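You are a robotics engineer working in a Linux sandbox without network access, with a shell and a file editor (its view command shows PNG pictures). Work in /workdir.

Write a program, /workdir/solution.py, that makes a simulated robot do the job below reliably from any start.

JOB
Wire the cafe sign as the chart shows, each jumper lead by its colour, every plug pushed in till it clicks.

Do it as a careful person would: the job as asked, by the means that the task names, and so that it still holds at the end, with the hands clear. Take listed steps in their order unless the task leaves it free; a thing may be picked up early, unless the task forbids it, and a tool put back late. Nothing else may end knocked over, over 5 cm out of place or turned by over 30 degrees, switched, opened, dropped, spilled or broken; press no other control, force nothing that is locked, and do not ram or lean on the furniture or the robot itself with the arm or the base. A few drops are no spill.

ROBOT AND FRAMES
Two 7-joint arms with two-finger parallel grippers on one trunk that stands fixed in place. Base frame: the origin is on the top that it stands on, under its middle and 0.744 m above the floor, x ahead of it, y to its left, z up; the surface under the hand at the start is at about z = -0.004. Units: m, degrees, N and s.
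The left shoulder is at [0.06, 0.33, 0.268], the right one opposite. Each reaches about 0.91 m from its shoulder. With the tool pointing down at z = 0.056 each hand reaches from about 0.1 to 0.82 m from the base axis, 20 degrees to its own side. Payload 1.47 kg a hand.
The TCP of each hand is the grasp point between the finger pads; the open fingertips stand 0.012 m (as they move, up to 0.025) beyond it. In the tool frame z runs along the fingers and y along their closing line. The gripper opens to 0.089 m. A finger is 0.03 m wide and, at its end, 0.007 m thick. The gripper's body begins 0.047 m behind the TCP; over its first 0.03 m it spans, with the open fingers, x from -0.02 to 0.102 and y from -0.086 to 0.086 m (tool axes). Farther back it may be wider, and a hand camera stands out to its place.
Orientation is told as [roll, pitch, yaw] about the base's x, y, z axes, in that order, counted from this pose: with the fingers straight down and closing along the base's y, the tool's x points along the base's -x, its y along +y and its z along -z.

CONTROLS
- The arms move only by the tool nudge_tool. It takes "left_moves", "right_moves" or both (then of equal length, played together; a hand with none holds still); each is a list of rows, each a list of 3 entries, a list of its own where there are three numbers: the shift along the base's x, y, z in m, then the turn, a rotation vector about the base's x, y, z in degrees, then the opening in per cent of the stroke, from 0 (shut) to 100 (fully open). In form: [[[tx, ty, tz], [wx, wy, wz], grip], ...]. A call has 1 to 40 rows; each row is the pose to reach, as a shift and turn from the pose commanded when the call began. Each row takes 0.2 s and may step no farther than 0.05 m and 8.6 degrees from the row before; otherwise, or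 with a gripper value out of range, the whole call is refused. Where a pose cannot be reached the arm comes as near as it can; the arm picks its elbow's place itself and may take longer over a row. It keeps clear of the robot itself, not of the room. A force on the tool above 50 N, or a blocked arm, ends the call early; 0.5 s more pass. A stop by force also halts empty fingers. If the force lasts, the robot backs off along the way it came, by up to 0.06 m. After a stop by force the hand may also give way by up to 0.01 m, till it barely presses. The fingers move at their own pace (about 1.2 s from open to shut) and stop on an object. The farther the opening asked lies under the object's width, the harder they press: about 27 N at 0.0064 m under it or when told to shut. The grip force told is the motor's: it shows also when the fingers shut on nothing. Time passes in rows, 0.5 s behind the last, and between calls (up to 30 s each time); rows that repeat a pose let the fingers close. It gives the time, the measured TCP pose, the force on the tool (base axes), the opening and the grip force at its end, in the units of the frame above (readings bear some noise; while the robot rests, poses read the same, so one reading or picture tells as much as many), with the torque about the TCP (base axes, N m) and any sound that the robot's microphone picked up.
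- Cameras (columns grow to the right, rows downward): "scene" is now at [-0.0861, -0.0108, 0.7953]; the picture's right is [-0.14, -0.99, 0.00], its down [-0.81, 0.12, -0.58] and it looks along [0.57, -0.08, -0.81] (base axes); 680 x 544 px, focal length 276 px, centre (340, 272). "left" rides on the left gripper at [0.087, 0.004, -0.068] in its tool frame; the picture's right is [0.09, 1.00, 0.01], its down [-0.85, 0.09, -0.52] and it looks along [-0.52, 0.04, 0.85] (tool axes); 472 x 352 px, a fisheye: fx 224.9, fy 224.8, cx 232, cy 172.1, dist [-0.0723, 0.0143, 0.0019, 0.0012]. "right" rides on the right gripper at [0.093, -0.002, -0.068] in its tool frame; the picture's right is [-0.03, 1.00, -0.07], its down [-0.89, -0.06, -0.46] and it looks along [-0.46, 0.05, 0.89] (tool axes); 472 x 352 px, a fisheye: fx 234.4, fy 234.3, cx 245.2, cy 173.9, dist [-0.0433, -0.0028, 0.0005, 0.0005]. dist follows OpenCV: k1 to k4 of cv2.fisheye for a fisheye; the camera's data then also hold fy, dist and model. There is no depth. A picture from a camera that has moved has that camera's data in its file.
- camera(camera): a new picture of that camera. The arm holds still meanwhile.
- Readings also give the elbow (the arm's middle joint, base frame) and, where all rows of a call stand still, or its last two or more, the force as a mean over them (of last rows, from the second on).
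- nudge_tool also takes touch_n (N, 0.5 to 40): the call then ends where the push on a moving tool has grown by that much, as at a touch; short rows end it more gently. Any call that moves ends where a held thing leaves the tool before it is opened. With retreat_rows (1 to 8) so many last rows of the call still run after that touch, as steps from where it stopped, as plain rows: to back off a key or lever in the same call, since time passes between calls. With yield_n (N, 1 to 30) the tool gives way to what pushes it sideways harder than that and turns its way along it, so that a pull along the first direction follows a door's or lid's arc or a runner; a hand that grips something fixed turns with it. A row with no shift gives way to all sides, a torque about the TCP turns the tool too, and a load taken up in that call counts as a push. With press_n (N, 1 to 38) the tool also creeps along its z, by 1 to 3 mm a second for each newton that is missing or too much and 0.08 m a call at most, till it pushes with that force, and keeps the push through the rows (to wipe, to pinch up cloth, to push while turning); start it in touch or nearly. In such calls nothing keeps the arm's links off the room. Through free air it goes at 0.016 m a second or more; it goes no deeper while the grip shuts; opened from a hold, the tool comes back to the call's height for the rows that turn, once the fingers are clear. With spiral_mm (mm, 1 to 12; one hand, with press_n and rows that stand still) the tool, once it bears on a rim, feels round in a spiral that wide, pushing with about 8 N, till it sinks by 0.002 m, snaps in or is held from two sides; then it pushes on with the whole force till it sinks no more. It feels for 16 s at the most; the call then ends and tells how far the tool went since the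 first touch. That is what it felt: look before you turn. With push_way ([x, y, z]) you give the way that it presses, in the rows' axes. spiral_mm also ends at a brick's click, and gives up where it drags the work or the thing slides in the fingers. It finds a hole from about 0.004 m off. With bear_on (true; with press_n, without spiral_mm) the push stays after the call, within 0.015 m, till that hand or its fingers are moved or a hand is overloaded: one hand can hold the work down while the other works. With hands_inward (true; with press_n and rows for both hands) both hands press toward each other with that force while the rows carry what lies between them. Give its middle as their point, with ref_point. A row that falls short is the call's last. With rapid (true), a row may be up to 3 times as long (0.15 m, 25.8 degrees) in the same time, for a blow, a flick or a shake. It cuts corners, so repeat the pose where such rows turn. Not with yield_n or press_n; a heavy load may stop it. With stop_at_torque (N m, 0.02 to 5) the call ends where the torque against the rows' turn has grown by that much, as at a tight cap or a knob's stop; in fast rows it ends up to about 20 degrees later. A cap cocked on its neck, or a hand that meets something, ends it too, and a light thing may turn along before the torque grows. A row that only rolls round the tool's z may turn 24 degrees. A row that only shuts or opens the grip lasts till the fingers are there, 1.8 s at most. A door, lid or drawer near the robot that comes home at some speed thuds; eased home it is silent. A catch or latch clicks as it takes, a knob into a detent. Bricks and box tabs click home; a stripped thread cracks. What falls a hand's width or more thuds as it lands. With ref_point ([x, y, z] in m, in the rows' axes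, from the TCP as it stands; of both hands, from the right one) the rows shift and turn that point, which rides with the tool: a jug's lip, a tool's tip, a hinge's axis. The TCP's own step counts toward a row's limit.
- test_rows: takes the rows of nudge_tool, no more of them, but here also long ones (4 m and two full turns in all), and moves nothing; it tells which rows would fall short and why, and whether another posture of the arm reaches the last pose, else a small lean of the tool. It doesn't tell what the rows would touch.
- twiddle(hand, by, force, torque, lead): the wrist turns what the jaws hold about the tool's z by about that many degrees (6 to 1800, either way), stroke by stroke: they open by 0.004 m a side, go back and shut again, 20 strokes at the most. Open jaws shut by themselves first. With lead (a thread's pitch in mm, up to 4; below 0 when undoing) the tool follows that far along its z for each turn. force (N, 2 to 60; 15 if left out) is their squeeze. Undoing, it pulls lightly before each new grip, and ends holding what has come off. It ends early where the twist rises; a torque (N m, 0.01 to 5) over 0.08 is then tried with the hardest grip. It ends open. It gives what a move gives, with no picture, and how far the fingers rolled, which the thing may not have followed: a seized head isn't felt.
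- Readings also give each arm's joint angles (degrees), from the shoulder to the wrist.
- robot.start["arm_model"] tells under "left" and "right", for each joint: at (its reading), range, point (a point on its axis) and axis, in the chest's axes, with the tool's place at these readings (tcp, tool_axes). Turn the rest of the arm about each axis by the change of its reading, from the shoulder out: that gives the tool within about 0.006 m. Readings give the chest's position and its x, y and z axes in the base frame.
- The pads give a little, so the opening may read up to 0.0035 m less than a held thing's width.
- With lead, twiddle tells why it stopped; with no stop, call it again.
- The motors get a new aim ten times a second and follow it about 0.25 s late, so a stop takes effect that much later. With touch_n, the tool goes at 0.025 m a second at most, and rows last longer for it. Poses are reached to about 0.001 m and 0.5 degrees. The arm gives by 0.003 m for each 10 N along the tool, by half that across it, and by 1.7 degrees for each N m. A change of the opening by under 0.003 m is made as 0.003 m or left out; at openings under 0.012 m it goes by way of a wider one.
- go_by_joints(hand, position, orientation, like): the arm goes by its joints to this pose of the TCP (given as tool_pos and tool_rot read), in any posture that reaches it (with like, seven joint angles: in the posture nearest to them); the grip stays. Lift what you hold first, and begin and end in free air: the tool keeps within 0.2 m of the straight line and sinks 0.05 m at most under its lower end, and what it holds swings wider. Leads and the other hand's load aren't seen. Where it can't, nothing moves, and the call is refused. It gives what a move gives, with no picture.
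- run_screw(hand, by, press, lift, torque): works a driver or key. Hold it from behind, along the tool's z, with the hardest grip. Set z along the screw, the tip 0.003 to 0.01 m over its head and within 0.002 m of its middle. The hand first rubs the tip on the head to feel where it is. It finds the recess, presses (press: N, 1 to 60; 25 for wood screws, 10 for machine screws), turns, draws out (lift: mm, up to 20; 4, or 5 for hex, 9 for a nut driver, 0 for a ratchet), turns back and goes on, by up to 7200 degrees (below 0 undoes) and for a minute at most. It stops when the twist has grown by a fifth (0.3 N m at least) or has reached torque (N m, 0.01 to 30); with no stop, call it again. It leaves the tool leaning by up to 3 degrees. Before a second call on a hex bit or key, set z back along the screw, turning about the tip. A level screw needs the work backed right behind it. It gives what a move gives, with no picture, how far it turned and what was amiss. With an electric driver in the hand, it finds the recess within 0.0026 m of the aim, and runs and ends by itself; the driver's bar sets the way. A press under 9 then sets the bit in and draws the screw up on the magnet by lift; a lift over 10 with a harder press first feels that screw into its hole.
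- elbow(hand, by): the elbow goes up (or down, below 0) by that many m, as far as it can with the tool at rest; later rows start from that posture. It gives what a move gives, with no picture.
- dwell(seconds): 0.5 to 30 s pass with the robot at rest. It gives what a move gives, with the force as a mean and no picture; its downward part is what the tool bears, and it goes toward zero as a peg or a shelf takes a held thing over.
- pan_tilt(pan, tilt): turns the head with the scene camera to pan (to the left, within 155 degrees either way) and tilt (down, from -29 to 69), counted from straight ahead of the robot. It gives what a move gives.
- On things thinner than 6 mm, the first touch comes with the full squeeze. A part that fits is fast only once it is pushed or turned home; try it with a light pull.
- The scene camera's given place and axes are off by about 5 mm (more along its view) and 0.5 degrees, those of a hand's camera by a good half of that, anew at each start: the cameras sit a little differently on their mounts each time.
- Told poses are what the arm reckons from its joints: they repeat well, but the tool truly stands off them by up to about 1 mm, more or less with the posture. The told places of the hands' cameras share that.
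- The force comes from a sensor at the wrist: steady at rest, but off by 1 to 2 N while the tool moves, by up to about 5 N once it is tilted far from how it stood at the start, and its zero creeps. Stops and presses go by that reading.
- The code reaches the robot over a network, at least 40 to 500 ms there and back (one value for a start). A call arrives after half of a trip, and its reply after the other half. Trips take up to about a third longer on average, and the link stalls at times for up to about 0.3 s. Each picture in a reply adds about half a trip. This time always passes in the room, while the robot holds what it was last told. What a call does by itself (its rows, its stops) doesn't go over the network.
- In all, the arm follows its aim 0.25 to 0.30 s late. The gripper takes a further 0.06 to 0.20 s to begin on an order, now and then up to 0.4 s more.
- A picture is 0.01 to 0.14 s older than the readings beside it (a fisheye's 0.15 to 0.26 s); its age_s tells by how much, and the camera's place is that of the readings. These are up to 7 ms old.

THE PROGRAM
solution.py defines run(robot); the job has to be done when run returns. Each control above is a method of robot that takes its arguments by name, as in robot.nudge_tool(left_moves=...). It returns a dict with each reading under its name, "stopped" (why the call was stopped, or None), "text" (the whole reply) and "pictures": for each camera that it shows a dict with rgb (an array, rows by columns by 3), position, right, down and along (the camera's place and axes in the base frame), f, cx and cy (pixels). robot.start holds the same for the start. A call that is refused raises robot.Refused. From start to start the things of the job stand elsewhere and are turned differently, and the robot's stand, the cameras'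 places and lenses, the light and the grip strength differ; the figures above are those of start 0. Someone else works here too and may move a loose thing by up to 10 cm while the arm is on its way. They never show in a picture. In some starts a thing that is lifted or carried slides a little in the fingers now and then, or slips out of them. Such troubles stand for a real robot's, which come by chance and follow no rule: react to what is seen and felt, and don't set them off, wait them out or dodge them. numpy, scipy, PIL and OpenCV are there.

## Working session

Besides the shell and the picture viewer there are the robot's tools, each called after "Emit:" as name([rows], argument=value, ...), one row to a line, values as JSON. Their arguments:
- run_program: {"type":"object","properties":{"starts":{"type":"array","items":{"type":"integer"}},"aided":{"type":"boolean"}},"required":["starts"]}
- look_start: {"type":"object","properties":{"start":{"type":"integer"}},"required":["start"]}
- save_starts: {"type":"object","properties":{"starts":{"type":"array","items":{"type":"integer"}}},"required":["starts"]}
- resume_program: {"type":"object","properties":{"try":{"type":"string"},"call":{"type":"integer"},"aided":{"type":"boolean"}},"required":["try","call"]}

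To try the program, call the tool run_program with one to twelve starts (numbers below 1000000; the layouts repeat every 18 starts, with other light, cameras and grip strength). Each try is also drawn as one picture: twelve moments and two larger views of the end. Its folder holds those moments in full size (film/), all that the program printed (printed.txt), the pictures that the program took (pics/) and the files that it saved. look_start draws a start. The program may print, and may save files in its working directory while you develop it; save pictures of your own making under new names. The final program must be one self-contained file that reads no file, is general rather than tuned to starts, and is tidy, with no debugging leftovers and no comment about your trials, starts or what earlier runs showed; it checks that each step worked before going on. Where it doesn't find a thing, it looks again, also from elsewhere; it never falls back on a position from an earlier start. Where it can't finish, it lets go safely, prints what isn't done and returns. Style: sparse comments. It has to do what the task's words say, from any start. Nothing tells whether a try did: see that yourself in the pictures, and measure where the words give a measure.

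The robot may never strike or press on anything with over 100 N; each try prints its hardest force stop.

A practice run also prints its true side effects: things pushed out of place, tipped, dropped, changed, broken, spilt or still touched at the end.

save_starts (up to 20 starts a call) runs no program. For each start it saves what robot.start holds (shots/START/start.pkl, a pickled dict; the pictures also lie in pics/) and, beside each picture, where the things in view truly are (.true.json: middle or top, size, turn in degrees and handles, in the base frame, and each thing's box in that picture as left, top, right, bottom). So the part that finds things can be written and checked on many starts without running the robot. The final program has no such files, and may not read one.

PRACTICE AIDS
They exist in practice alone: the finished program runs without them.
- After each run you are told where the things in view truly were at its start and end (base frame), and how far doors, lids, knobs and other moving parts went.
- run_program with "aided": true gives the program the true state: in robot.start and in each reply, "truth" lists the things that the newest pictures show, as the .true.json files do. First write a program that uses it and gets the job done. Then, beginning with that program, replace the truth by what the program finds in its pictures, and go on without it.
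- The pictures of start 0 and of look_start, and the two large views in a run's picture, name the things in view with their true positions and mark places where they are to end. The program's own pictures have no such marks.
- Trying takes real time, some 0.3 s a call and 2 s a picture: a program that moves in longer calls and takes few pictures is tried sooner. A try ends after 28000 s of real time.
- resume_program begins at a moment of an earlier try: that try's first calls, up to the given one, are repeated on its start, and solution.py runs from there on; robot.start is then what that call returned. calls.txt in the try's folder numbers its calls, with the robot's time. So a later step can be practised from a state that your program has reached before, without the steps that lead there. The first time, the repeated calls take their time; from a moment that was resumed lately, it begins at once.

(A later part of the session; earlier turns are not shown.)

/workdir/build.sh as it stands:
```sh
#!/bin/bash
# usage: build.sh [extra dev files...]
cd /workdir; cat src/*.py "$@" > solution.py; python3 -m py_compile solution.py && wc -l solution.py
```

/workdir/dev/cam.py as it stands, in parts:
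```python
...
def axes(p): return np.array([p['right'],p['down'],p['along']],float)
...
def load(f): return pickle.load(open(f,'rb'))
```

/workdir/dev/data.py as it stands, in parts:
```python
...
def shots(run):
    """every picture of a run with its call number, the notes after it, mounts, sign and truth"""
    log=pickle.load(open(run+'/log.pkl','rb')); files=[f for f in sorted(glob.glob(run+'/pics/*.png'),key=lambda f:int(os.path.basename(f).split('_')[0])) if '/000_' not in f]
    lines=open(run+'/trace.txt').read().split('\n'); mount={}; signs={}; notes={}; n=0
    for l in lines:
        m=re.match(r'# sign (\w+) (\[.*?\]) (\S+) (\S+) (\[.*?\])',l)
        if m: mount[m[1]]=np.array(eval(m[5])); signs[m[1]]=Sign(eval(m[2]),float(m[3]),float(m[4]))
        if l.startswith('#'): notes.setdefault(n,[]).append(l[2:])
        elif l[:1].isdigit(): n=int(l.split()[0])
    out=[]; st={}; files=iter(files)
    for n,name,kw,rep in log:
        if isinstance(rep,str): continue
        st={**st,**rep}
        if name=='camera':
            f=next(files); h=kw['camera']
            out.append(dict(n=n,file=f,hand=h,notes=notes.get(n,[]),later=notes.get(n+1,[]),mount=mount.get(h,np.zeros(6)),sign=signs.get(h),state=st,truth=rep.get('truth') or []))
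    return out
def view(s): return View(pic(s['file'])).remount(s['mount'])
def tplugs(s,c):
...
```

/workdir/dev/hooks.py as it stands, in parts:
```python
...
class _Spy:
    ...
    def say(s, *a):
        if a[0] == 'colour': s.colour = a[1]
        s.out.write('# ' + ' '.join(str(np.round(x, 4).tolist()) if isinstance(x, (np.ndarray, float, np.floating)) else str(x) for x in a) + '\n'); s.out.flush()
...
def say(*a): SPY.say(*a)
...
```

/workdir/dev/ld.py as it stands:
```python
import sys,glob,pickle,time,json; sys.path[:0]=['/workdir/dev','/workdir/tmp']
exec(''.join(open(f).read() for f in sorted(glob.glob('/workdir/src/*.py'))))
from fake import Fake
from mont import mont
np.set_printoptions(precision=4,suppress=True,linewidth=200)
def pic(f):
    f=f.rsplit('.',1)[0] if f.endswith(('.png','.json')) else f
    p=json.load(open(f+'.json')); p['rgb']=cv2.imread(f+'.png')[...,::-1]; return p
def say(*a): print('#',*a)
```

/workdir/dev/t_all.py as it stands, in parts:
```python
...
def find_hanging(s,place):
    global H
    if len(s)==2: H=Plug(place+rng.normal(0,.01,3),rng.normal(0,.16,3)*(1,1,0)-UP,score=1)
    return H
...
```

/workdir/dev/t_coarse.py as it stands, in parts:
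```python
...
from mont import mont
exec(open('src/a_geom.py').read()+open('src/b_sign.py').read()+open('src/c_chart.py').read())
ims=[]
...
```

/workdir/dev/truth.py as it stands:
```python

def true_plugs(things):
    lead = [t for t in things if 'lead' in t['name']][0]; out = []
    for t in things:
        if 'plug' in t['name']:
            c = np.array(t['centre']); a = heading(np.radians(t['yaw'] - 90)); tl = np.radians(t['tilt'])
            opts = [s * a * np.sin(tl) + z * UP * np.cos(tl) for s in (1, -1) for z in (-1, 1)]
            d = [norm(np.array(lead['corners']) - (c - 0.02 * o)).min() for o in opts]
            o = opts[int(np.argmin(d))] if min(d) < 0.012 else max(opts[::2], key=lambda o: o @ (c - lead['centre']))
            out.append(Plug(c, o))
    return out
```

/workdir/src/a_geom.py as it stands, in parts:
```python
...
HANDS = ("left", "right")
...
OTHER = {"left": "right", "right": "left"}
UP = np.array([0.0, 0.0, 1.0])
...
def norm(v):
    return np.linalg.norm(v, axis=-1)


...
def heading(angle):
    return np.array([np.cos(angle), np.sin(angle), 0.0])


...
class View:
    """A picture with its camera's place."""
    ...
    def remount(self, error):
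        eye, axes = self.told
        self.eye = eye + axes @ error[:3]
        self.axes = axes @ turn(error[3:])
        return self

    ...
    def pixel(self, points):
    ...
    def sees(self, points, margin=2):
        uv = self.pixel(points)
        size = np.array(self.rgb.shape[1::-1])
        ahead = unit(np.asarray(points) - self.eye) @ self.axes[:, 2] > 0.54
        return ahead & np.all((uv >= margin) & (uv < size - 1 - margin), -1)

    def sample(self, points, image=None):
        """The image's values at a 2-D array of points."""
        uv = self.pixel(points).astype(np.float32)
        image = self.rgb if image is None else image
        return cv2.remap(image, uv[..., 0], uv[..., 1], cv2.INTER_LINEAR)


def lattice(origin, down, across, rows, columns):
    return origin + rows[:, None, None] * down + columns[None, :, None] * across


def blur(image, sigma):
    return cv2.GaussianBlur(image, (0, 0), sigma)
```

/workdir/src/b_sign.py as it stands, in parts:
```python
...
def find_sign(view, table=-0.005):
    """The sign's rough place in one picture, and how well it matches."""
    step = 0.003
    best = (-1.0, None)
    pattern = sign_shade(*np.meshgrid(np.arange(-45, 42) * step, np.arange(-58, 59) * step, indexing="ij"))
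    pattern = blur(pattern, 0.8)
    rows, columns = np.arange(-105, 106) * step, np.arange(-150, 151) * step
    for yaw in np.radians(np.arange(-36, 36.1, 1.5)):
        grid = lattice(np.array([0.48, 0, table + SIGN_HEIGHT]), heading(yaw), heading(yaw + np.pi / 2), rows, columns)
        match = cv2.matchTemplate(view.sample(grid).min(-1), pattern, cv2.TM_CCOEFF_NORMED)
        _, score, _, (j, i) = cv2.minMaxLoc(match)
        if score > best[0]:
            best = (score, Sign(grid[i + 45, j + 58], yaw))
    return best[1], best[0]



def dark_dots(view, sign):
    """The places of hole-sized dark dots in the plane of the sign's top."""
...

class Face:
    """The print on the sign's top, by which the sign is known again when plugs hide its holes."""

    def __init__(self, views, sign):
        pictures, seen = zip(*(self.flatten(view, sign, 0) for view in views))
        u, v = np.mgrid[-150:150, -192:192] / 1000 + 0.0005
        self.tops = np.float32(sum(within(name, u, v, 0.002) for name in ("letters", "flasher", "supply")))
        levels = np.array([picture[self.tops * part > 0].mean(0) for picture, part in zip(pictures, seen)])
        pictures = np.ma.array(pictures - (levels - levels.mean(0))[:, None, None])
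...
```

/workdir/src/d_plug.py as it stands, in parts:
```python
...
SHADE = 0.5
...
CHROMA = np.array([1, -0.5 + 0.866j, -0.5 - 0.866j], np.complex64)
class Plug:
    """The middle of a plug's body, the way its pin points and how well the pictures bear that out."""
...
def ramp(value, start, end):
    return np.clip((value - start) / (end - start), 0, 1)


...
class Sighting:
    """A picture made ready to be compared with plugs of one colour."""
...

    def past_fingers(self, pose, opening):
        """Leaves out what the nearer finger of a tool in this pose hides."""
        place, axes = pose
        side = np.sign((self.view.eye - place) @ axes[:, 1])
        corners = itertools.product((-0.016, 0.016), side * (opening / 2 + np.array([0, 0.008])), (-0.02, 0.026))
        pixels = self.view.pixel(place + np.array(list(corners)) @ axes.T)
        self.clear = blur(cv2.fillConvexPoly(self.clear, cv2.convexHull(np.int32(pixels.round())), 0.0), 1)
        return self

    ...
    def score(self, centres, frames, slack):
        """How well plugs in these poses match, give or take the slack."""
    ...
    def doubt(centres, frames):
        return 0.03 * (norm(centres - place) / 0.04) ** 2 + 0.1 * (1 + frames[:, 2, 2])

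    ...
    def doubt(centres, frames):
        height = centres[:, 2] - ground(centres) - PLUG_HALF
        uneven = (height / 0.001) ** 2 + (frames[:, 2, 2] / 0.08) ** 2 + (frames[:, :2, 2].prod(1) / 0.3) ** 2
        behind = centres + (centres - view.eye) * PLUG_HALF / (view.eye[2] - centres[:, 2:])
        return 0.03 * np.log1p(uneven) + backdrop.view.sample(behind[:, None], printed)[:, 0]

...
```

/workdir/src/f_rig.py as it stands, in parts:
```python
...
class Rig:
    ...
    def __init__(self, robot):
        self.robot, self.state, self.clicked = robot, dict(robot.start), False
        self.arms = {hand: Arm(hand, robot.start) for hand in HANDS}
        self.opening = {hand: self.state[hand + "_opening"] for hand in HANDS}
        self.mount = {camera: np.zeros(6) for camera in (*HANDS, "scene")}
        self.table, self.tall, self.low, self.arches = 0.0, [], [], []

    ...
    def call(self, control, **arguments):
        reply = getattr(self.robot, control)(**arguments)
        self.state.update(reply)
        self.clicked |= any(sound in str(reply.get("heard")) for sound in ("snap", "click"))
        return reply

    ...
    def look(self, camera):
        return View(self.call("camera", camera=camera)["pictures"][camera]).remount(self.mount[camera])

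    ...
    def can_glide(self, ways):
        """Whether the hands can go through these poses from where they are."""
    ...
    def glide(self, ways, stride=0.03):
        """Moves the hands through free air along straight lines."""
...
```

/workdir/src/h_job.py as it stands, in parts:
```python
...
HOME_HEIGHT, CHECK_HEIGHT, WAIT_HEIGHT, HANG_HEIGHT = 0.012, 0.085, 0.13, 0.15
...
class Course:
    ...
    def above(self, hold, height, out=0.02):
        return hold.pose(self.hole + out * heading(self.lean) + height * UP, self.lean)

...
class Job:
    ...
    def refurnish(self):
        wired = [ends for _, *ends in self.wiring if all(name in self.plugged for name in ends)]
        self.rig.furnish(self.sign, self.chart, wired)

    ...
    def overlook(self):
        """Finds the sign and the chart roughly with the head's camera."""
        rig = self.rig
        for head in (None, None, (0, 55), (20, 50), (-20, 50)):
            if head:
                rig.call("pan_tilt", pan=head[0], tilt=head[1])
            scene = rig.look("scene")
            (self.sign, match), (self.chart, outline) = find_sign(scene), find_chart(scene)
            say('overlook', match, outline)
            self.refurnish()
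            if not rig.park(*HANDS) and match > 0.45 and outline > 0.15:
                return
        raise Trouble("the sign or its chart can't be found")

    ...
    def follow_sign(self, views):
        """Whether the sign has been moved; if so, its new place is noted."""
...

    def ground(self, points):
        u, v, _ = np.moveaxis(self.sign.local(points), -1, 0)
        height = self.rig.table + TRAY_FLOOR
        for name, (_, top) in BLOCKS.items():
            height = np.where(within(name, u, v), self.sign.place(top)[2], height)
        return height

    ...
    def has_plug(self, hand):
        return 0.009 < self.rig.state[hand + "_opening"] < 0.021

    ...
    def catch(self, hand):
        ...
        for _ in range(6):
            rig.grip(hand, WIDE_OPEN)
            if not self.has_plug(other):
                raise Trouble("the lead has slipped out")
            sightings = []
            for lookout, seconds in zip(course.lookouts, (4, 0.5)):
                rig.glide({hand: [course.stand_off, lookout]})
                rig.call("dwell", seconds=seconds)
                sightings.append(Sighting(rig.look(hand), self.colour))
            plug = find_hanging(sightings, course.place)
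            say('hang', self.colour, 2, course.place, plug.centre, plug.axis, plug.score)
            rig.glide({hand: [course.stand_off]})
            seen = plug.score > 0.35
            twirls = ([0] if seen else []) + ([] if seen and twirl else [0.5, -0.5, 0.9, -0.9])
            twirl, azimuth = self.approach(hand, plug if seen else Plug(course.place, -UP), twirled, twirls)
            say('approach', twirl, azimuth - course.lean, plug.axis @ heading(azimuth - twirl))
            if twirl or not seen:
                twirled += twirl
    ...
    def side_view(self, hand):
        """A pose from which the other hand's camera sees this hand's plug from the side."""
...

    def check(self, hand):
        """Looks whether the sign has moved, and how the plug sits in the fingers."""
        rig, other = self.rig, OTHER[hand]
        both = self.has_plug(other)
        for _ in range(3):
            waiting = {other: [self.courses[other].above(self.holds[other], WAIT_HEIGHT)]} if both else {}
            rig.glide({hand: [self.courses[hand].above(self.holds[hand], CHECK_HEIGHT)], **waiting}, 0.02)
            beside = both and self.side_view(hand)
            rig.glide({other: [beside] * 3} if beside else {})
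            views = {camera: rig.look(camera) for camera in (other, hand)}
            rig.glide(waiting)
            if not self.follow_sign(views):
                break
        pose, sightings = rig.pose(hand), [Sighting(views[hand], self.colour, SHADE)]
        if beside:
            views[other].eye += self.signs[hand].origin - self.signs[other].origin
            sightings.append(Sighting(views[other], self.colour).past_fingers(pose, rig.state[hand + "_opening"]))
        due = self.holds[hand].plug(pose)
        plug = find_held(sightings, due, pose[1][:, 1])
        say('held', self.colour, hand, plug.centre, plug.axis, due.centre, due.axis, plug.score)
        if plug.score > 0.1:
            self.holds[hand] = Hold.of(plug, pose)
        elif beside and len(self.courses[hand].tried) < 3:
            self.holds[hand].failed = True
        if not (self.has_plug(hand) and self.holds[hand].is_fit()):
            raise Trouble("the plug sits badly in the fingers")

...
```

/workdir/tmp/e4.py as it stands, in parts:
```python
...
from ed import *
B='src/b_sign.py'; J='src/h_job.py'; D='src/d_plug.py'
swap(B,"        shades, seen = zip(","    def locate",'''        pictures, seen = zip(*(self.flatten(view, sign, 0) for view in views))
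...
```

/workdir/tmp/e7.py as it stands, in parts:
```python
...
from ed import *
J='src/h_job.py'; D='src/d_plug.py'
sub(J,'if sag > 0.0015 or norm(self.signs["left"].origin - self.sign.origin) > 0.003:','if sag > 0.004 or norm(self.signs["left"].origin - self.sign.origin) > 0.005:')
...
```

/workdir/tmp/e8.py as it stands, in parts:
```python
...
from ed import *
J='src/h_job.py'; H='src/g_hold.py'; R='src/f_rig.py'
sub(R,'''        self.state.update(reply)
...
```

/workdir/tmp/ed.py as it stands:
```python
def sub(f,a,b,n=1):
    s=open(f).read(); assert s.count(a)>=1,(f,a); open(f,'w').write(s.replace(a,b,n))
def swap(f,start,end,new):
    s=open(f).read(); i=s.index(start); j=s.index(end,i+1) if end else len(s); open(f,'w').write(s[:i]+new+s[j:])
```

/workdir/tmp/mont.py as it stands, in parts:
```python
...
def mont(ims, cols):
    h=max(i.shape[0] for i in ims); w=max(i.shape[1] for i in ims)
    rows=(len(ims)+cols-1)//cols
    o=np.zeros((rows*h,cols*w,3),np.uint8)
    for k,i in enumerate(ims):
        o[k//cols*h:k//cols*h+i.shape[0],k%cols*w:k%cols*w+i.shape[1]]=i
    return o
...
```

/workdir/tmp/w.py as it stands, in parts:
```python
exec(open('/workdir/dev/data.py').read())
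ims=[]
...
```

View /workdir/tmp/v.png

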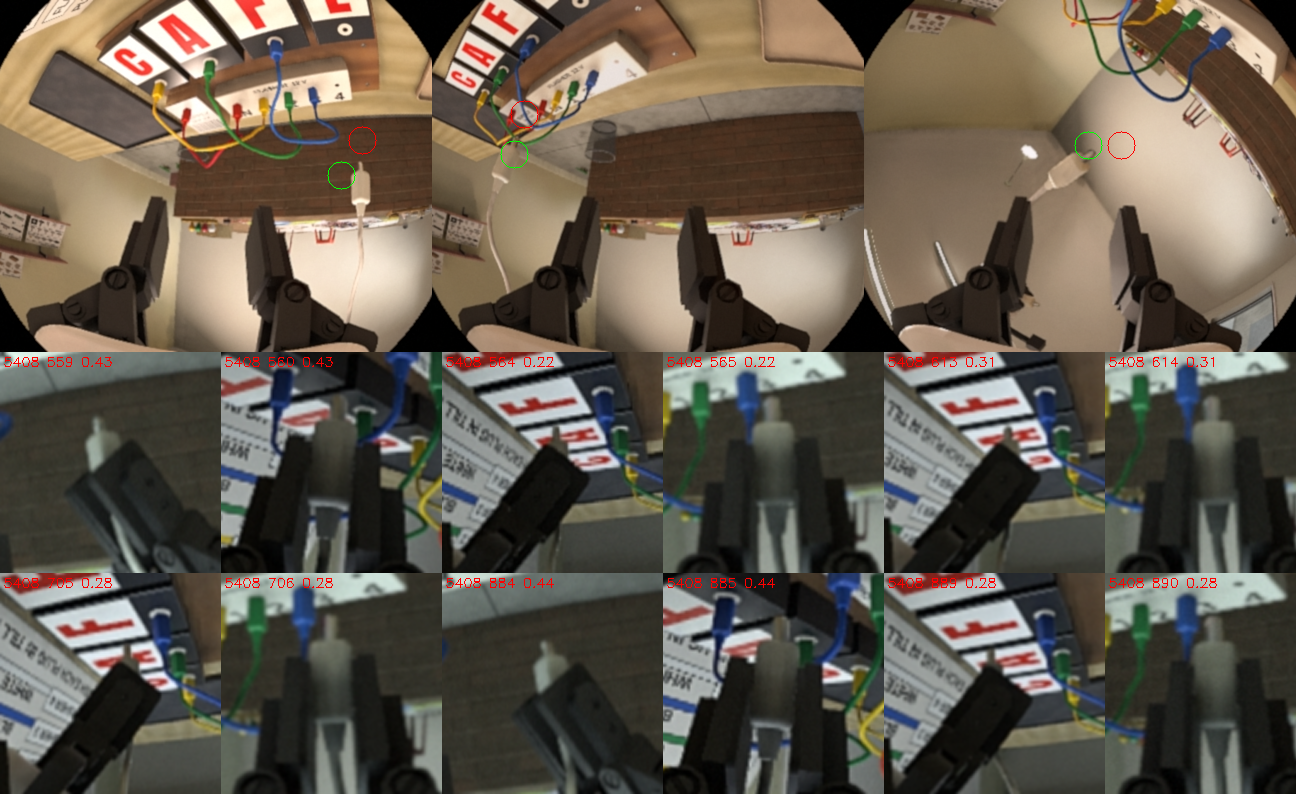

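```bash
cd /workdir && python3 - <<'EOF'
exec(open('/workdir/tmp/ed.py').read())
sub('src/b_sign.py','''class Face:''','''def colour_cast(views, sign):
    """The tinge that the white round the letters has in these views."""
    grid = lattice(sign.origin, *sign.axes.T[:2], np.arange(-0.12, -0.05, 0.002), np.arange(-0.16, 0.16, 0.002))
    colours = np.vstack([view.sample(grid)[view.sees(grid, 6)] for view in views])
    white = np.median(colours[colours.min(1) > np.percentile(colours.min(1), 60)], 0)
    return white / white.mean()


class Face:''')
sub('src/b_sign.py','''    return best[1], best[0]



def dark_dots''','''    return best[1], best[0]


def dark_dots''')
sub('src/c_chart.py','''    return best[1], best[0]



def''','''    return best[1], best[0]


def''')
sub('dev/data.py','''    return out
def view(s): return View(pic(s['file'])).remount(s['mount'])''','''    for h in signs:
        cast=colour_cast([view(s) for s in [s for s in out if s['hand']==h][:5]],signs[h])
        for s in out:
            if s['hand']==h: s['cast']=cast
    return out
def view(s):
    v=View(pic(s['file'])).remount(s['mount']); v.rgb=v.rgb/s.get('cast',np.float32(1)); return v''')
EOF
cat > tmp/c.py <<'EOF'
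exec(open('/workdir/dev/data.py').read())
for run in sorted(glob.glob('runs/02[0134]*')):
    S=shots(run); o=[]
    for i,s in enumerate(S):
        for N in [x for x in s['notes'] if x.startswith('hang white 3') and float(x.split()[-1])>0.37][:1]:
            c=np.array(eval(re.findall(r'\[[-0-9., e]+\]',N)[1]))
            for t in S[i-2:i]:
                v=view(t); rgb=v.sample(c[None,None],blur(v.rgb,1.5))[0,0]; raw=rgb*t['cast']
                o.append(f"{rgb.max():.0f}:{100*abs(raw@CHROMA)/(raw.max()+10):.0f}>{100*abs(rgb@CHROMA)/(rgb.max()+10):.0f}")
    print(run[14:],[round(100*abs(complex(next((s['cast'] for s in S if s['hand']==h and 'cast' in s),np.ones(3))@CHROMA))) for h in HANDS],*o[:4])
S={s['n']:s for s in shots('runs/024_start5412')}
for n,u in ((566,(186,381)),(569,(178,87))):
    rgb=blur(view(S[n]).rgb,1.5)[u]; raw=rgb*S[n]['cast']; print(raw,rgb,abs(raw@CHROMA)/(raw.max()+10),abs(rgb@CHROMA)/(rgb.max()+10))
EOF
python3 tmp/c.py
```

```text
13 [3, 2] 133:16>13 139:15>12 173:14>13 153:12>10
15 [6, 2] 134:19>14 141:16>11 143:12>13 144:10>12
16 [6, 3] 164:12>11 146:13>11 157:13>10 160:13>11
17 [0, 0] 150:16>16 167:8>7 174:17>17 173:18>17
5 [2, 5]
6 [1, 0] 179:4>4 124:8>8 236:22>22 243:18>18
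1003 [0, 1] 152:9>9 163:11>11 158:4>5 165:2>2
2003 [3, 1] 121:12>9 118:9>7 148:6>6 133:7>7
3007 [3, 3] 119:11>12 122:9>10 184:10>7 150:12>9
4005 [9, 4] 150:16>10 125:20>15 171:25>22 136:24>21
5403 [0, 7] 186:20>19 201:18>18 153:16>13 145:16>13
5404 [10, 1] 131:19>11 107:18>10 151:11>10 144:13>12
5407 [8, 2] 161:6>4 138:6>5 164:13>12 132:16>15
5413 [0, 3] 155:19>19 159:18>18 152:19>16 160:15>12
5402 [9, 5] 145:12>8 133:12>9
5408 [6, 7] 112:8>13 111:6>10 188:7>6 154:7>7
5410 [3, 7] 172:6>7 139:7>9 141:22>17 131:20>15
5411 [12, 0] 142:20>11 146:18>9 155:15>15 159:11>10
5412 [11, 9] 143:24>16 177:18>9
5414 [8, 9] 128:17>11 125:17>10 161:17>10 155:19>12
[192.4368 164.0278 132.5043] [181.9934 165.0523 139.6512] 0.25650492 0.19225758
[199.5455 177.9302 153.2711] [188.7163 179.0414 161.5381] 0.1913827 0.12007047
```

```bash
cd /workdir && cat > tmp/mk.py <<'EOF'
exec(open('/workdir/dev/data.py').read())
C=[]
for run in sorted(glob.glob('runs/02[01234]*')):
    S=shots(run); k=0
    for i,s in enumerate(S):
        for N in [x for x in s['notes'] if x.startswith('hang white 2')]:
            A=[np.array(eval(x)) for x in re.findall(r'\[[-0-9., e]+\]',N)]
            T=[t['centre'] for t in s['truth']+S[i-1]['truth'] if t['name']=='white jumper plug']
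            true=np.array(min(T,key=lambda t:t[2])) if T else None if '5412' in run and k else A[1]
            k+=1
            if k<8: C.append((run[9:],s['n'],[{a:b for a,b in x.items() if a in('file','mount','cast')} for x in S[i-1:i+1]],A[0],true))
pickle.dump(C,open('tmp/hangs.pkl','wb')); print(len(C))
EOF
python3 tmp/mk.py; cat > tmp/ev.py <<'EOF'
exec(open('/workdir/dev/data.py').read())
hi,lo,k=map(float,sys.argv[1:4]); C=pickle.load(open('tmp/hangs.pkl','rb'))
def tint(rgb, colour):
    bright = rgb.max(-1); return ramp(abs(rgb @ CHROMA / (bright + 10)), hi, lo) * ramp(bright, 45, 130)
def agreement(sightings, centres, frames, slack, doubt):
    parts = zip(*(np.array_split(values, 1 + len(values) // 4000) for values in (centres, frames))); out=[]
    for part in parts:
        s=np.array([s.score(*part, slack) for s in sightings]); out.append((1-k)*s.mean(0)+k*s.min(0)-doubt(*part))
    return np.concatenate(out)
_f=find_plugs
def find_plugs(*a): global ALL; ALL=_f(*a); return ALL
R=[]
for run,n,S,place,true in C:
    find_hanging([Sighting(view(s),'white') for s in S],place)
    if true is None: true=min(ALL,key=lambda p:norm(p.centre-place)-0.1*p.score).centre if 0 else max([p for p in ALL if p.axis[2]<-0.85 and p.centre[2]>0.19]+[Plug(UP,UP)],key=lambda p:p.score).centre
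    g=max([p.score for p in ALL if norm(p.centre-true)<0.008],default=0); b=max([p.score for p in ALL if norm(p.centre-true)>=0.008],default=0)
    R.append((g-b,g,b,run[5:],n))
R.sort(); print(sys.argv[1:],'median margin %.2f, max false %.2f'%(R[len(R)//2][0],max(r[2] for r in R)),' '.join(f"{r[3]}@{r[4]}:{100*r[1]:.0f}/{100*r[2]:.0f}" for r in R[:11]))
EOF
(python3 tmp/ev.py 0.3 0.13 0 > tmp/o1; python3 tmp/ev.py 0.3 0.13 0.5 >> tmp/o1) & (python3 tmp/ev.py 0.37 0.2 0.5 > tmp/o2; python3 tmp/ev.py 0.45 0.2 0.5 >> tmp/o2); wait; cat tmp/o1 tmp/o2
```

```text
67
['0.3', '0.13', '0'] median margin 0.16, max false 0.54 2003@1316:0/50 4@1731:0/43 4@1713:0/40 2003@1023:0/40 4@1763:0/37 4@1722:0/31 2003@1325:32/40 4@1754:35/39 5402@495:43/47 4@1636:47/48 2@990:53/52
['0.3', '0.13', '0.5'] median margin 0.17, max false 0.50 2003@1316:0/45 4@1731:0/39 2003@1023:0/38 4@1636:0/38 4@1713:0/32 4@1754:0/32 4@1763:0/31 4@1722:0/30 5402@495:37/44 2003@1325:30/35 2@990:46/50
['0.37', '0.2', '0.5'] median margin 0.17, max false 0.51 2003@1316:0/44 2003@1023:0/37 2@990:42/51 5402@495:33/42 2003@1325:30/37 2003@1014:38/42 13@1923:47/44 4@1722:35/29 2003@529:47/41 5412@616:40/33 2@999:42/34
['0.45', '0.2', '0.5'] median margin 0.17, max false 0.45 2003@1316:0/43 2003@1023:0/37 5402@495:33/42 2003@1325:29/37 2@990:40/45 2003@1014:38/40 2@999:41/42 13@1923:43/40 2003@529:46/41 5412@616:39/32 4@1722:36/27
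```

```bash
cd /workdir && python3 - <<'EOF'
exec(open('/workdir/tmp/ed.py').read())
sub('src/f_rig.py','''        self.table, self.tall''','''        self.cast = {camera: np.ones(3) for camera in self.mount}
        self.table, self.tall''')
sub('src/f_rig.py','''        return View(self.call("camera", camera=camera)["pictures"][camera]).remount(self.mount[camera])''','''        view = View(self.call("camera", camera=camera)["pictures"][camera])
        view.rgb /= self.cast[camera]
        return view.remount(self.mount[camera])''')
sub('src/h_job.py','''        self.refurnish()
        return [view.remount(rig.mount[hand]) for view, _ in sightings]''','''        self.refurnish()
        views = [view.remount(rig.mount[hand]) for view, _ in sightings]
        rig.cast[hand] *= colour_cast(views, self.sign)
        return views''')
sub('src/d_plug.py','''    def past_fingers(self''','''    def against(self, backdrop):
        """Tells a white plug by what differs from the same view without it."""
        change = norm(blur(self.view.rgb - backdrop.rgb, 0.8))
        self.tint = np.float32(ramp(change, 12, 30) * ramp(blur(self.view.rgb, 0.5).max(-1), 40, 80))
        return self

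    def past_fingers(self''')
sub('src/h_job.py','''    def ground(self, points):''','''    def sighting(self, camera, view, dodge):
        """A view of the other hand's lead; a white one dodges for a second picture, which sets it off from the white print."""
        rig, hand, sighting = self.rig, OTHER[camera], Sighting(view, self.colour)
        place, axes = rig.pose(hand)
        away = {hand: [(place + dodge, axes)] * 2}
        if self.colour == "white" and rig.can_glide(away):
            rig.glide(away, 0.01)
            sighting.against(rig.look(camera))
            say('dodge')
            rig.glide({hand: [(place, axes)] * 2}, 0.01)
        return sighting

    def ground(self, points):''')
sub('src/h_job.py','sightings.append(Sighting(rig.look(hand), self.colour))\n            plug = find_hanging(sightings, course','sightings.append(self.sighting(hand, rig.look(hand), 0.06 * UP))\n            plug = find_hanging(sightings, course')
swap('src/h_job.py','    def check(self','        due = self.holds','''    def check(self, hand):
        """Looks whether the sign has moved, and how the plug sits in the fingers."""
        rig, other, course = self.rig, OTHER[hand], self.courses[hand]
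        both = self.has_plug(other)
        for _ in range(3):
            waiting = {other: [self.courses[other].above(self.holds[other], WAIT_HEIGHT)]} if both else {}
            rig.glide({hand: [course.above(self.holds[hand], CHECK_HEIGHT)], **waiting}, 0.02)
            beside = both and self.side_view(hand)
            rig.glide({other: [beside] * 3} if beside else {})
            views = {camera: rig.look(camera) for camera in (other, hand)}
            moved = self.follow_sign(views)
            pose, sightings = rig.pose(hand), [Sighting(views[hand], self.colour, SHADE)]
            if beside:
                views[other].eye += self.signs[hand].origin - self.signs[other].origin
                sightings.append(self.sighting(other, views[other], 0.04 * heading(course.lean)))
                sightings[1].past_fingers(pose, rig.state[hand + "_opening"])
            rig.glide(waiting)
            if not moved:
                break
''')
sub('src/h_job.py','len(self.courses[hand].tried) < 3','len(course.tried) < 3')
EOF
cat > dev/white.py <<'EOF'


_wire = Job.wire
Job.wire = lambda self, colour, *ends: colour == 'white' and _wire(self, colour, *ends)
EOF
./build.sh dev/hooks.py dev/white.py
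```

```text
1754 solution.py
```

Emit:
run_program(starts=[5408,5412,4005,5404], aided=true)

```text
start 5408: the program ran to its end; ended at 310 s after 203 calls; force stops 0; side effects: none; picture: runs/025_start5408/film.png
truly, at the start (base frame, m): red jumper lead middle [0.432, -0.318, 0.004]; red jumper plug middle [0.54, -0.26, 0.007], turned 108.0 degrees; red jumper plug middle [0.324, -0.379, 0.007], turned 115.0 degrees; yellow jumper lead middle [0.33, 0.456, 0.004]; yellow jumper plug middle [0.438, 0.476, 0.007], turned 77.0 degrees; yellow jumper plug middle [0.22, 0.404, 0.007], turned 112.0 degrees; green jumper lead middle [0.459, -0.335, 0.004]; green jumper plug middle [0.569, -0.323, 0.007], turned 81.0 degrees; green jumper plug middle [0.363, -0.412, 0.007], turned 138.0 degrees; blue jumper lead middle [0.352, 0.354, 0.004]; blue jumper plug middle [0.472, 0.37, 0.007], turned 109.0 degrees; blue jumper plug middle [0.229, 0.353, 0.007], turned 85.0 degrees; white jumper lead middle [0.455, -0.231, 0.004]; white jumper plug middle [0.574, -0.228, 0.007], turned 79.0 degrees; white jumper plug middle [0.334, -0.246, 0.007], turned 82.0 degrees; black parts tray middle [0.451, -0.298, 0.004], turned 104.0 degrees
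truly, at the end (base frame, m): red jumper lead middle [0.432, -0.318, 0.004]; red jumper plug middle [0.54, -0.26, 0.007], turned 108.0 degrees; red jumper plug middle [0.324, -0.379, 0.007], turned 115.0 degrees; yellow jumper lead middle [0.33, 0.456, 0.004]; yellow jumper plug middle [0.438, 0.476, 0.007], turned 77.0 degrees; yellow jumper plug middle [0.22, 0.404, 0.007], turned 112.0 degrees; green jumper lead middle [0.459, -0.335, 0.004]; green jumper plug middle [0.569, -0.323, 0.007], turned 81.0 degrees; green jumper plug middle [0.363, -0.412, 0.007], turned 138.0 degrees; blue jumper lead middle [0.352, 0.354, 0.004]; blue jumper plug middle [0.472, 0.37, 0.007], turned 109.0 degrees; blue jumper plug middle [0.229, 0.353, 0.007], turned 85.0 degrees; white jumper lead middle [0.461, 0.224, 0.124]; white jumper plug middle [0.396, 0.221, 0.056], turned -15.0 degrees; white jumper plug middle [0.501, 0.209, 0.057], turned -135.0 degrees; beige parts tray middle [0.328, 0.434, 0.004], turned 96.0 degrees
Not done: the red lead isn't in SUPPLY.
Not done: the red lead isn't in FLASHER IN.
Not done: the yellow lead isn't in FLASHER 1.
Not done: the yellow lead isn't in LETTER C.
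Not done: the green lead isn't in FLASHER 2.
Not done: the green lead isn't in LETTER A.
Not done: the blue lead isn't in FLASHER 3.
Not done: the blue lead isn't in LETTER F.

start 5412: the program ran to its end; ended at 335 s after 200 calls; force stops 0; side effects: none; picture: runs/025_start5412/film.png
truly, at the start (base frame, m): red jumper lead middle [0.482, -0.394, 0.003]; red jumper plug middle [0.605, -0.411, 0.007], turned 70.0 degrees; red jumper plug middle [0.354, -0.392, 0.007], turned 89.0 degrees; yellow jumper lead middle [0.446, 0.348, 0.003]; yellow jumper plug middle [0.568, 0.378, 0.007], turned 104.0 degrees; yellow jumper plug middle [0.333, 0.364, 0.007], turned 64.0 degrees; green jumper lead middle [0.513, -0.455, 0.003]; green jumper plug middle [0.625, -0.435, 0.007], turned 75.0 degrees; green jumper plug middle [0.399, -0.498, 0.007], turned 101.0 degrees; blue jumper lead middle [0.443, 0.272, 0.003]; blue jumper plug middle [0.568, 0.286, 0.007], turned 95.0 degrees; blue jumper plug middle [0.325, 0.289, 0.007], turned 61.0 degrees; white jumper lead middle [0.476, -0.319, 0.003]; white jumper plug middle [0.601, -0.33, 0.007], turned 82.0 degrees; white jumper plug middle [0.366, -0.366, 0.007], turned 150.0 degrees; wiring chart middle [0.173, -0.022, 0.13], turned 93.0 degrees
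truly, at the end (base frame, m): red jumper lead middle [0.482, -0.394, 0.003]; red jumper plug middle [0.605, -0.411, 0.007], turned 70.0 degrees; red jumper plug middle [0.354, -0.392, 0.007], turned 89.0 degrees; yellow jumper lead middle [0.446, 0.348, 0.003]; yellow jumper plug middle [0.568, 0.378, 0.007], turned 104.0 degrees; yellow jumper plug middle [0.333, 0.364, 0.007], turned 64.0 degrees; green jumper lead middle [0.513, -0.455, 0.003]; green jumper plug middle [0.625, -0.435, 0.007], turned 75.0 degrees; green jumper plug middle [0.399, -0.498, 0.007], turned 101.0 degrees; blue jumper lead middle [0.443, 0.272, 0.003]; blue jumper plug middle [0.568, 0.286, 0.007], turned 95.0 degrees; blue jumper plug middle [0.325, 0.289, 0.007], turned 61.0 degrees; white jumper lead middle [0.46, 0.038, 0.119]; white jumper plug middle [0.517, 0.041, 0.053], turned 121.0 degrees; white jumper plug middle [0.419, 0.06, 0.054], turned 30.0 degrees; black parts tray middle [0.478, -0.407, 0.004], turned 97.0 degrees
Not done: the red lead isn't in SUPPLY.
Not done: the red lead isn't in FLASHER IN.
Not done: the yellow lead isn't in LETTER C.
Not done: the yellow lead isn't in FLASHER 1.
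Not done: the green lead isn't in FLASHER 2.
Not done: the green lead isn't in LETTER A.
Not done: the blue lead isn't in FLASHER 3.
Not done: the blue lead isn't in LETTER F.

start 4005: the program ran to its end; ended at 652 s after 330 calls; force stops 0; side effects: none; picture: runs/025_start4005/film.png
truly, at the start (base frame, m): red jumper lead middle [0.476, -0.279, 0.004]; red jumper plug middle [0.59, -0.242, 0.007], turned 82.0 degrees; red jumper plug middle [0.362, -0.33, 0.007], turned 106.0 degrees; yellow jumper lead middle [0.352, 0.499, 0.004]; yellow jumper plug middle [0.476, 0.497, 0.007], turned 102.0 degrees; yellow jumper plug middle [0.225, 0.475, 0.007], turned 113.0 degrees; green jumper lead middle [0.476, -0.314, 0.005]; green jumper plug middle [0.594, -0.359, 0.007], turned 81.0 degrees; green jumper plug middle [0.35, -0.297, 0.007], turned 101.0 degrees; blue jumper lead middle [0.362, 0.395, 0.004]; blue jumper plug middle [0.485, 0.411, 0.007], turned 108.0 degrees; blue jumper plug middle [0.245, 0.416, 0.007], turned 68.0 degrees; white jumper lead middle [0.453, -0.202, 0.004]; white jumper plug middle [0.577, -0.166, 0.008], turned 96.0 degrees; white jumper plug middle [0.336, -0.19, 0.007], turned 83.0 degrees; cafe sign board middle [0.443, 0.102, 0.02], turned 98.0 degrees
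truly, at the end (base frame, m): red jumper lead middle [0.476, -0.279, 0.004]; red jumper plug middle [0.59, -0.242, 0.007], turned 82.0 degrees; red jumper plug middle [0.362, -0.33, 0.007], turned 106.0 degrees; yellow jumper lead middle [0.352, 0.499, 0.004]; yellow jumper plug middle [0.476, 0.497, 0.007], turned 102.0 degrees; yellow jumper plug middle [0.225, 0.475, 0.007], turned 113.0 degrees; green jumper lead middle [0.476, -0.314, 0.005]; green jumper plug middle [0.594, -0.359, 0.007], turned 81.0 degrees; green jumper plug middle [0.35, -0.297, 0.007], turned 101.0 degrees; blue jumper lead middle [0.362, 0.395, 0.004]; blue jumper plug middle [0.485, 0.411, 0.007], turned 108.0 degrees; blue jumper plug middle [0.245, 0.416, 0.007], turned 68.0 degrees; white jumper lead middle [0.432, 0.197, 0.098]; white jumper plug middle [0.5, 0.212, 0.056], turned 15.0 degrees; white jumper plug middle [0.396, 0.228, 0.056], turned 15.0 degrees; beige parts tray middle [0.362, 0.476, 0.004], turned 92.0 degrees
white: the plug sits badly in the fingers
Not done: the red lead isn't in FLASHER IN.
Not done: the red lead isn't in SUPPLY.
Not done: the yellow lead isn't in LETTER C.
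Not done: the yellow lead isn't in FLASHER 1.
Not done: the green lead isn't in FLASHER 2.
Not done: the green lead isn't in LETTER A.
Not done: the blue lead isn't in LETTER F.
Not done: the blue lead isn't in FLASHER 3.

start 5404: the program ran to its end; ended at 363 s after 198 calls; force stops 0; side effects: none; picture: runs/025_start5404/film.png
truly, at the start (base frame, m): red jumper lead middle [0.385, -0.349, 0.001]; red jumper plug middle [0.5, -0.381, 0.004], turned 62.0 degrees; red jumper plug middle [0.258, -0.374, 0.004], turned 116.0 degrees; yellow jumper lead middle [0.467, 0.395, 0.001]; yellow jumper plug middle [0.586, 0.368, 0.004], turned 89.0 degrees; yellow jumper plug middle [0.347, 0.43, 0.004], turned 76.0 degrees; green jumper lead middle [0.38, -0.403, 0.001]; green jumper plug middle [0.499, -0.426, 0.004], turned 67.0 degrees; green jumper plug middle [0.254, -0.403, 0.004], turned 88.0 degrees; blue jumper lead middle [0.457, 0.272, 0.001]; blue jumper plug middle [0.575, 0.232, 0.004], turned 71.0 degrees; blue jumper plug middle [0.359, 0.336, 0.004], turned 42.0 degrees; white jumper lead middle [0.402, -0.297, 0.001]; white jumper plug middle [0.496, -0.356, 0.004], turned 39.0 degrees; white jumper plug middle [0.279, -0.32, 0.004], turned 115.0 degrees; wiring chart middle [0.192, 0.027, 0.127], turned 78.0 degrees
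truly, at the end (base frame, m): red jumper lead middle [0.385, -0.353, 0.001]; red jumper plug middle [0.503, -0.384, 0.004], turned 65.0 degrees; red jumper plug middle [0.258, -0.374, 0.004], turned 114.0 degrees; yellow jumper lead middle [0.467, 0.395, 0.001]; yellow jumper plug middle [0.586, 0.368, 0.004], turned 89.0 degrees; yellow jumper plug middle [0.347, 0.43, 0.004], turned 76.0 degrees; green jumper lead middle [0.38, -0.402, 0.001]; green jumper plug middle [0.499, -0.426, 0.004], turned 67.0 degrees; green jumper plug middle [0.254, -0.403, 0.004], turned 90.0 degrees; blue jumper lead middle [0.457, 0.272, 0.001]; blue jumper plug middle [0.575, 0.232, 0.004], turned 71.0 degrees; blue jumper plug middle [0.359, 0.336, 0.004], turned 42.0 degrees; white jumper lead middle [0.514, 0.098, 0.121]; white jumper plug middle [0.562, 0.072, 0.054], turned 104.0 degrees; white jumper plug middle [0.466, 0.118, 0.055], turned 15.0 degrees; black parts tray middle [0.392, -0.35, 0.001], turned 83.0 degrees
Not done: the red lead isn't in SUPPLY.
Not done: the red lead isn't in FLASHER IN.
Not done: the yellow lead isn't in FLASHER 1.
Not done: the yellow lead isn't in LETTER C.
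Not done: the green lead isn't in LETTER A.
Not done: the green lead isn't in FLASHER 2.
Not done: the blue lead isn't in FLASHER 3.
Not done: the blue lead isn't in LETTER F.
```

```bash
cd /workdir && python3 dev/rep.py runs/025* | cut -c1-700; cat > tmp/d.py <<'EOF'
exec(open('/workdir/dev/data.py').read())
ims=[]
for run in sys.argv[1:]:
    S=shots(run); k=0
    for i,s in enumerate(S):
        if 'dodge' in s['notes'] and k<6:
            k+=1; a=next(x for x in S[i-1::-1] if x['hand']==s['hand']); A,B=view(a),view(s)
            T=[np.array(t['centre']) for t in a['truth']+s['truth'] if t['name']=='white jumper plug'][:2]
            u=tuple(map(float,A.pixel(min(T,key=lambda t:t[2]))))
            t=Sighting(A,'white').against(B).tint
            c=np.vstack([cv2.getRectSubPix(np.uint8(np.clip(x,0,255)),(110,70),u) for x in (np.ascontiguousarray(A.rgb[...,::-1]),np.dstack([255*t]*3))])
            ims.append(cv2.resize(c,None,fx=1.7,fy=1.7,interpolation=cv2.INTER_CUBIC))
    ims+=[0*ims[0]]*(6-k)
cv2.imwrite('tmp/v.png',mont(ims,6))
EOF
python3 tmp/d.py runs/025*
```

```text
== runs/025_start4005
white@74 hover [-2.8 -0.2 -1.2]T88 touch-0.4[0.0 -6.0] HANG[-1.5 2.2 0.6]T13 t13 s0.69 HANG[0.2 -0.9 -0.1]T19 t20 s0.58 heldl[0.0 -0.3 1.9]T3t2s29 heldr[0.7 -0.4 0.3]T1t1s49 {s0 10N[-0.3 -0.7 -8.7]} heldl[0.5 0.4 8.4]T2t1s22 !!186 # trouble the plug sits badly in the fingers tw-0.5az0.7/-0.20 tw0.0az0.7/-0.13 HANG[-0.5 0.7 0.1]T43 t41 s0.29 tw0.9az-0.7/-0.34 tw-0.9az0.0/-0.48 HANG[-1.6 2.4 -0.5]T43 t40 s0.61 heldl[0.1 -0.2 1.5]T5t1s25 heldr[1.0 0.6 -0.4]T0t1s40 {s0 11N[-0.1 -0.1 -8.7]} heldl[-0.8 -0.4 20]T7t1s10 {s1 12N[0.1 1.7 -5.8]}
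== runs/025_start5404
white@78 hover [-1.5 2.2 0.2]T90 touch-3.6[-20 0.0] HANG[-0.7 0.4 1.6]T6 t5 s0.84 tw0.0az0.7/-0.04 HANG[0.5 -1.7 -0.2]T14 t16 s0.56 heldl[0.8 0.8 -1.4]T1t1s47 heldr[0.3 -0.6 -1.5]T1t1s41 {s2 16N[-0.7 1.0 -12]} heldl[0.8 0.9 -0.9]T1t0s44 {s0 12N[0.1 1.1 -7.2]}
== runs/025_start5408
white@79 hover [-3.5 0.9 -0.9]T90 HANG[2.5 -0.3 -1.1]T4 t4 s0.46 HANG[-2.5 0.7 0.2]T12 t11 s0.68 heldl[-0.1 -1.6 0.0]T1t1s52 heldr[1.1 -0.9 -1.9]T1t1s41 {s0 17N[0.4 -1.1 -9.2]} heldl[-1.6 -1.5 -0.4]T0t0s32 {s1 16N[-1.1 -0.5 -7.3]}
== runs/025_start5412
white@79 hover [-0.9 0.6 0.6]T90 HANG[-0.1 0.3 1.1]T15 t13 s0.98 tw0.0az0.3/0.02 HANG[2.2 -1.3 3.0]T13 t13 s0.54 heldl[-0.1 0.6 1.1]T2t2s38 heldr[0.1 0.2 -0.3]T1t2s37 {s0 14N[0.1 0.2 -8.9]} heldl[0.1 0.2 0.3]T4t0s50 {s0 15N[0.6 0.8 -7.1]}
```

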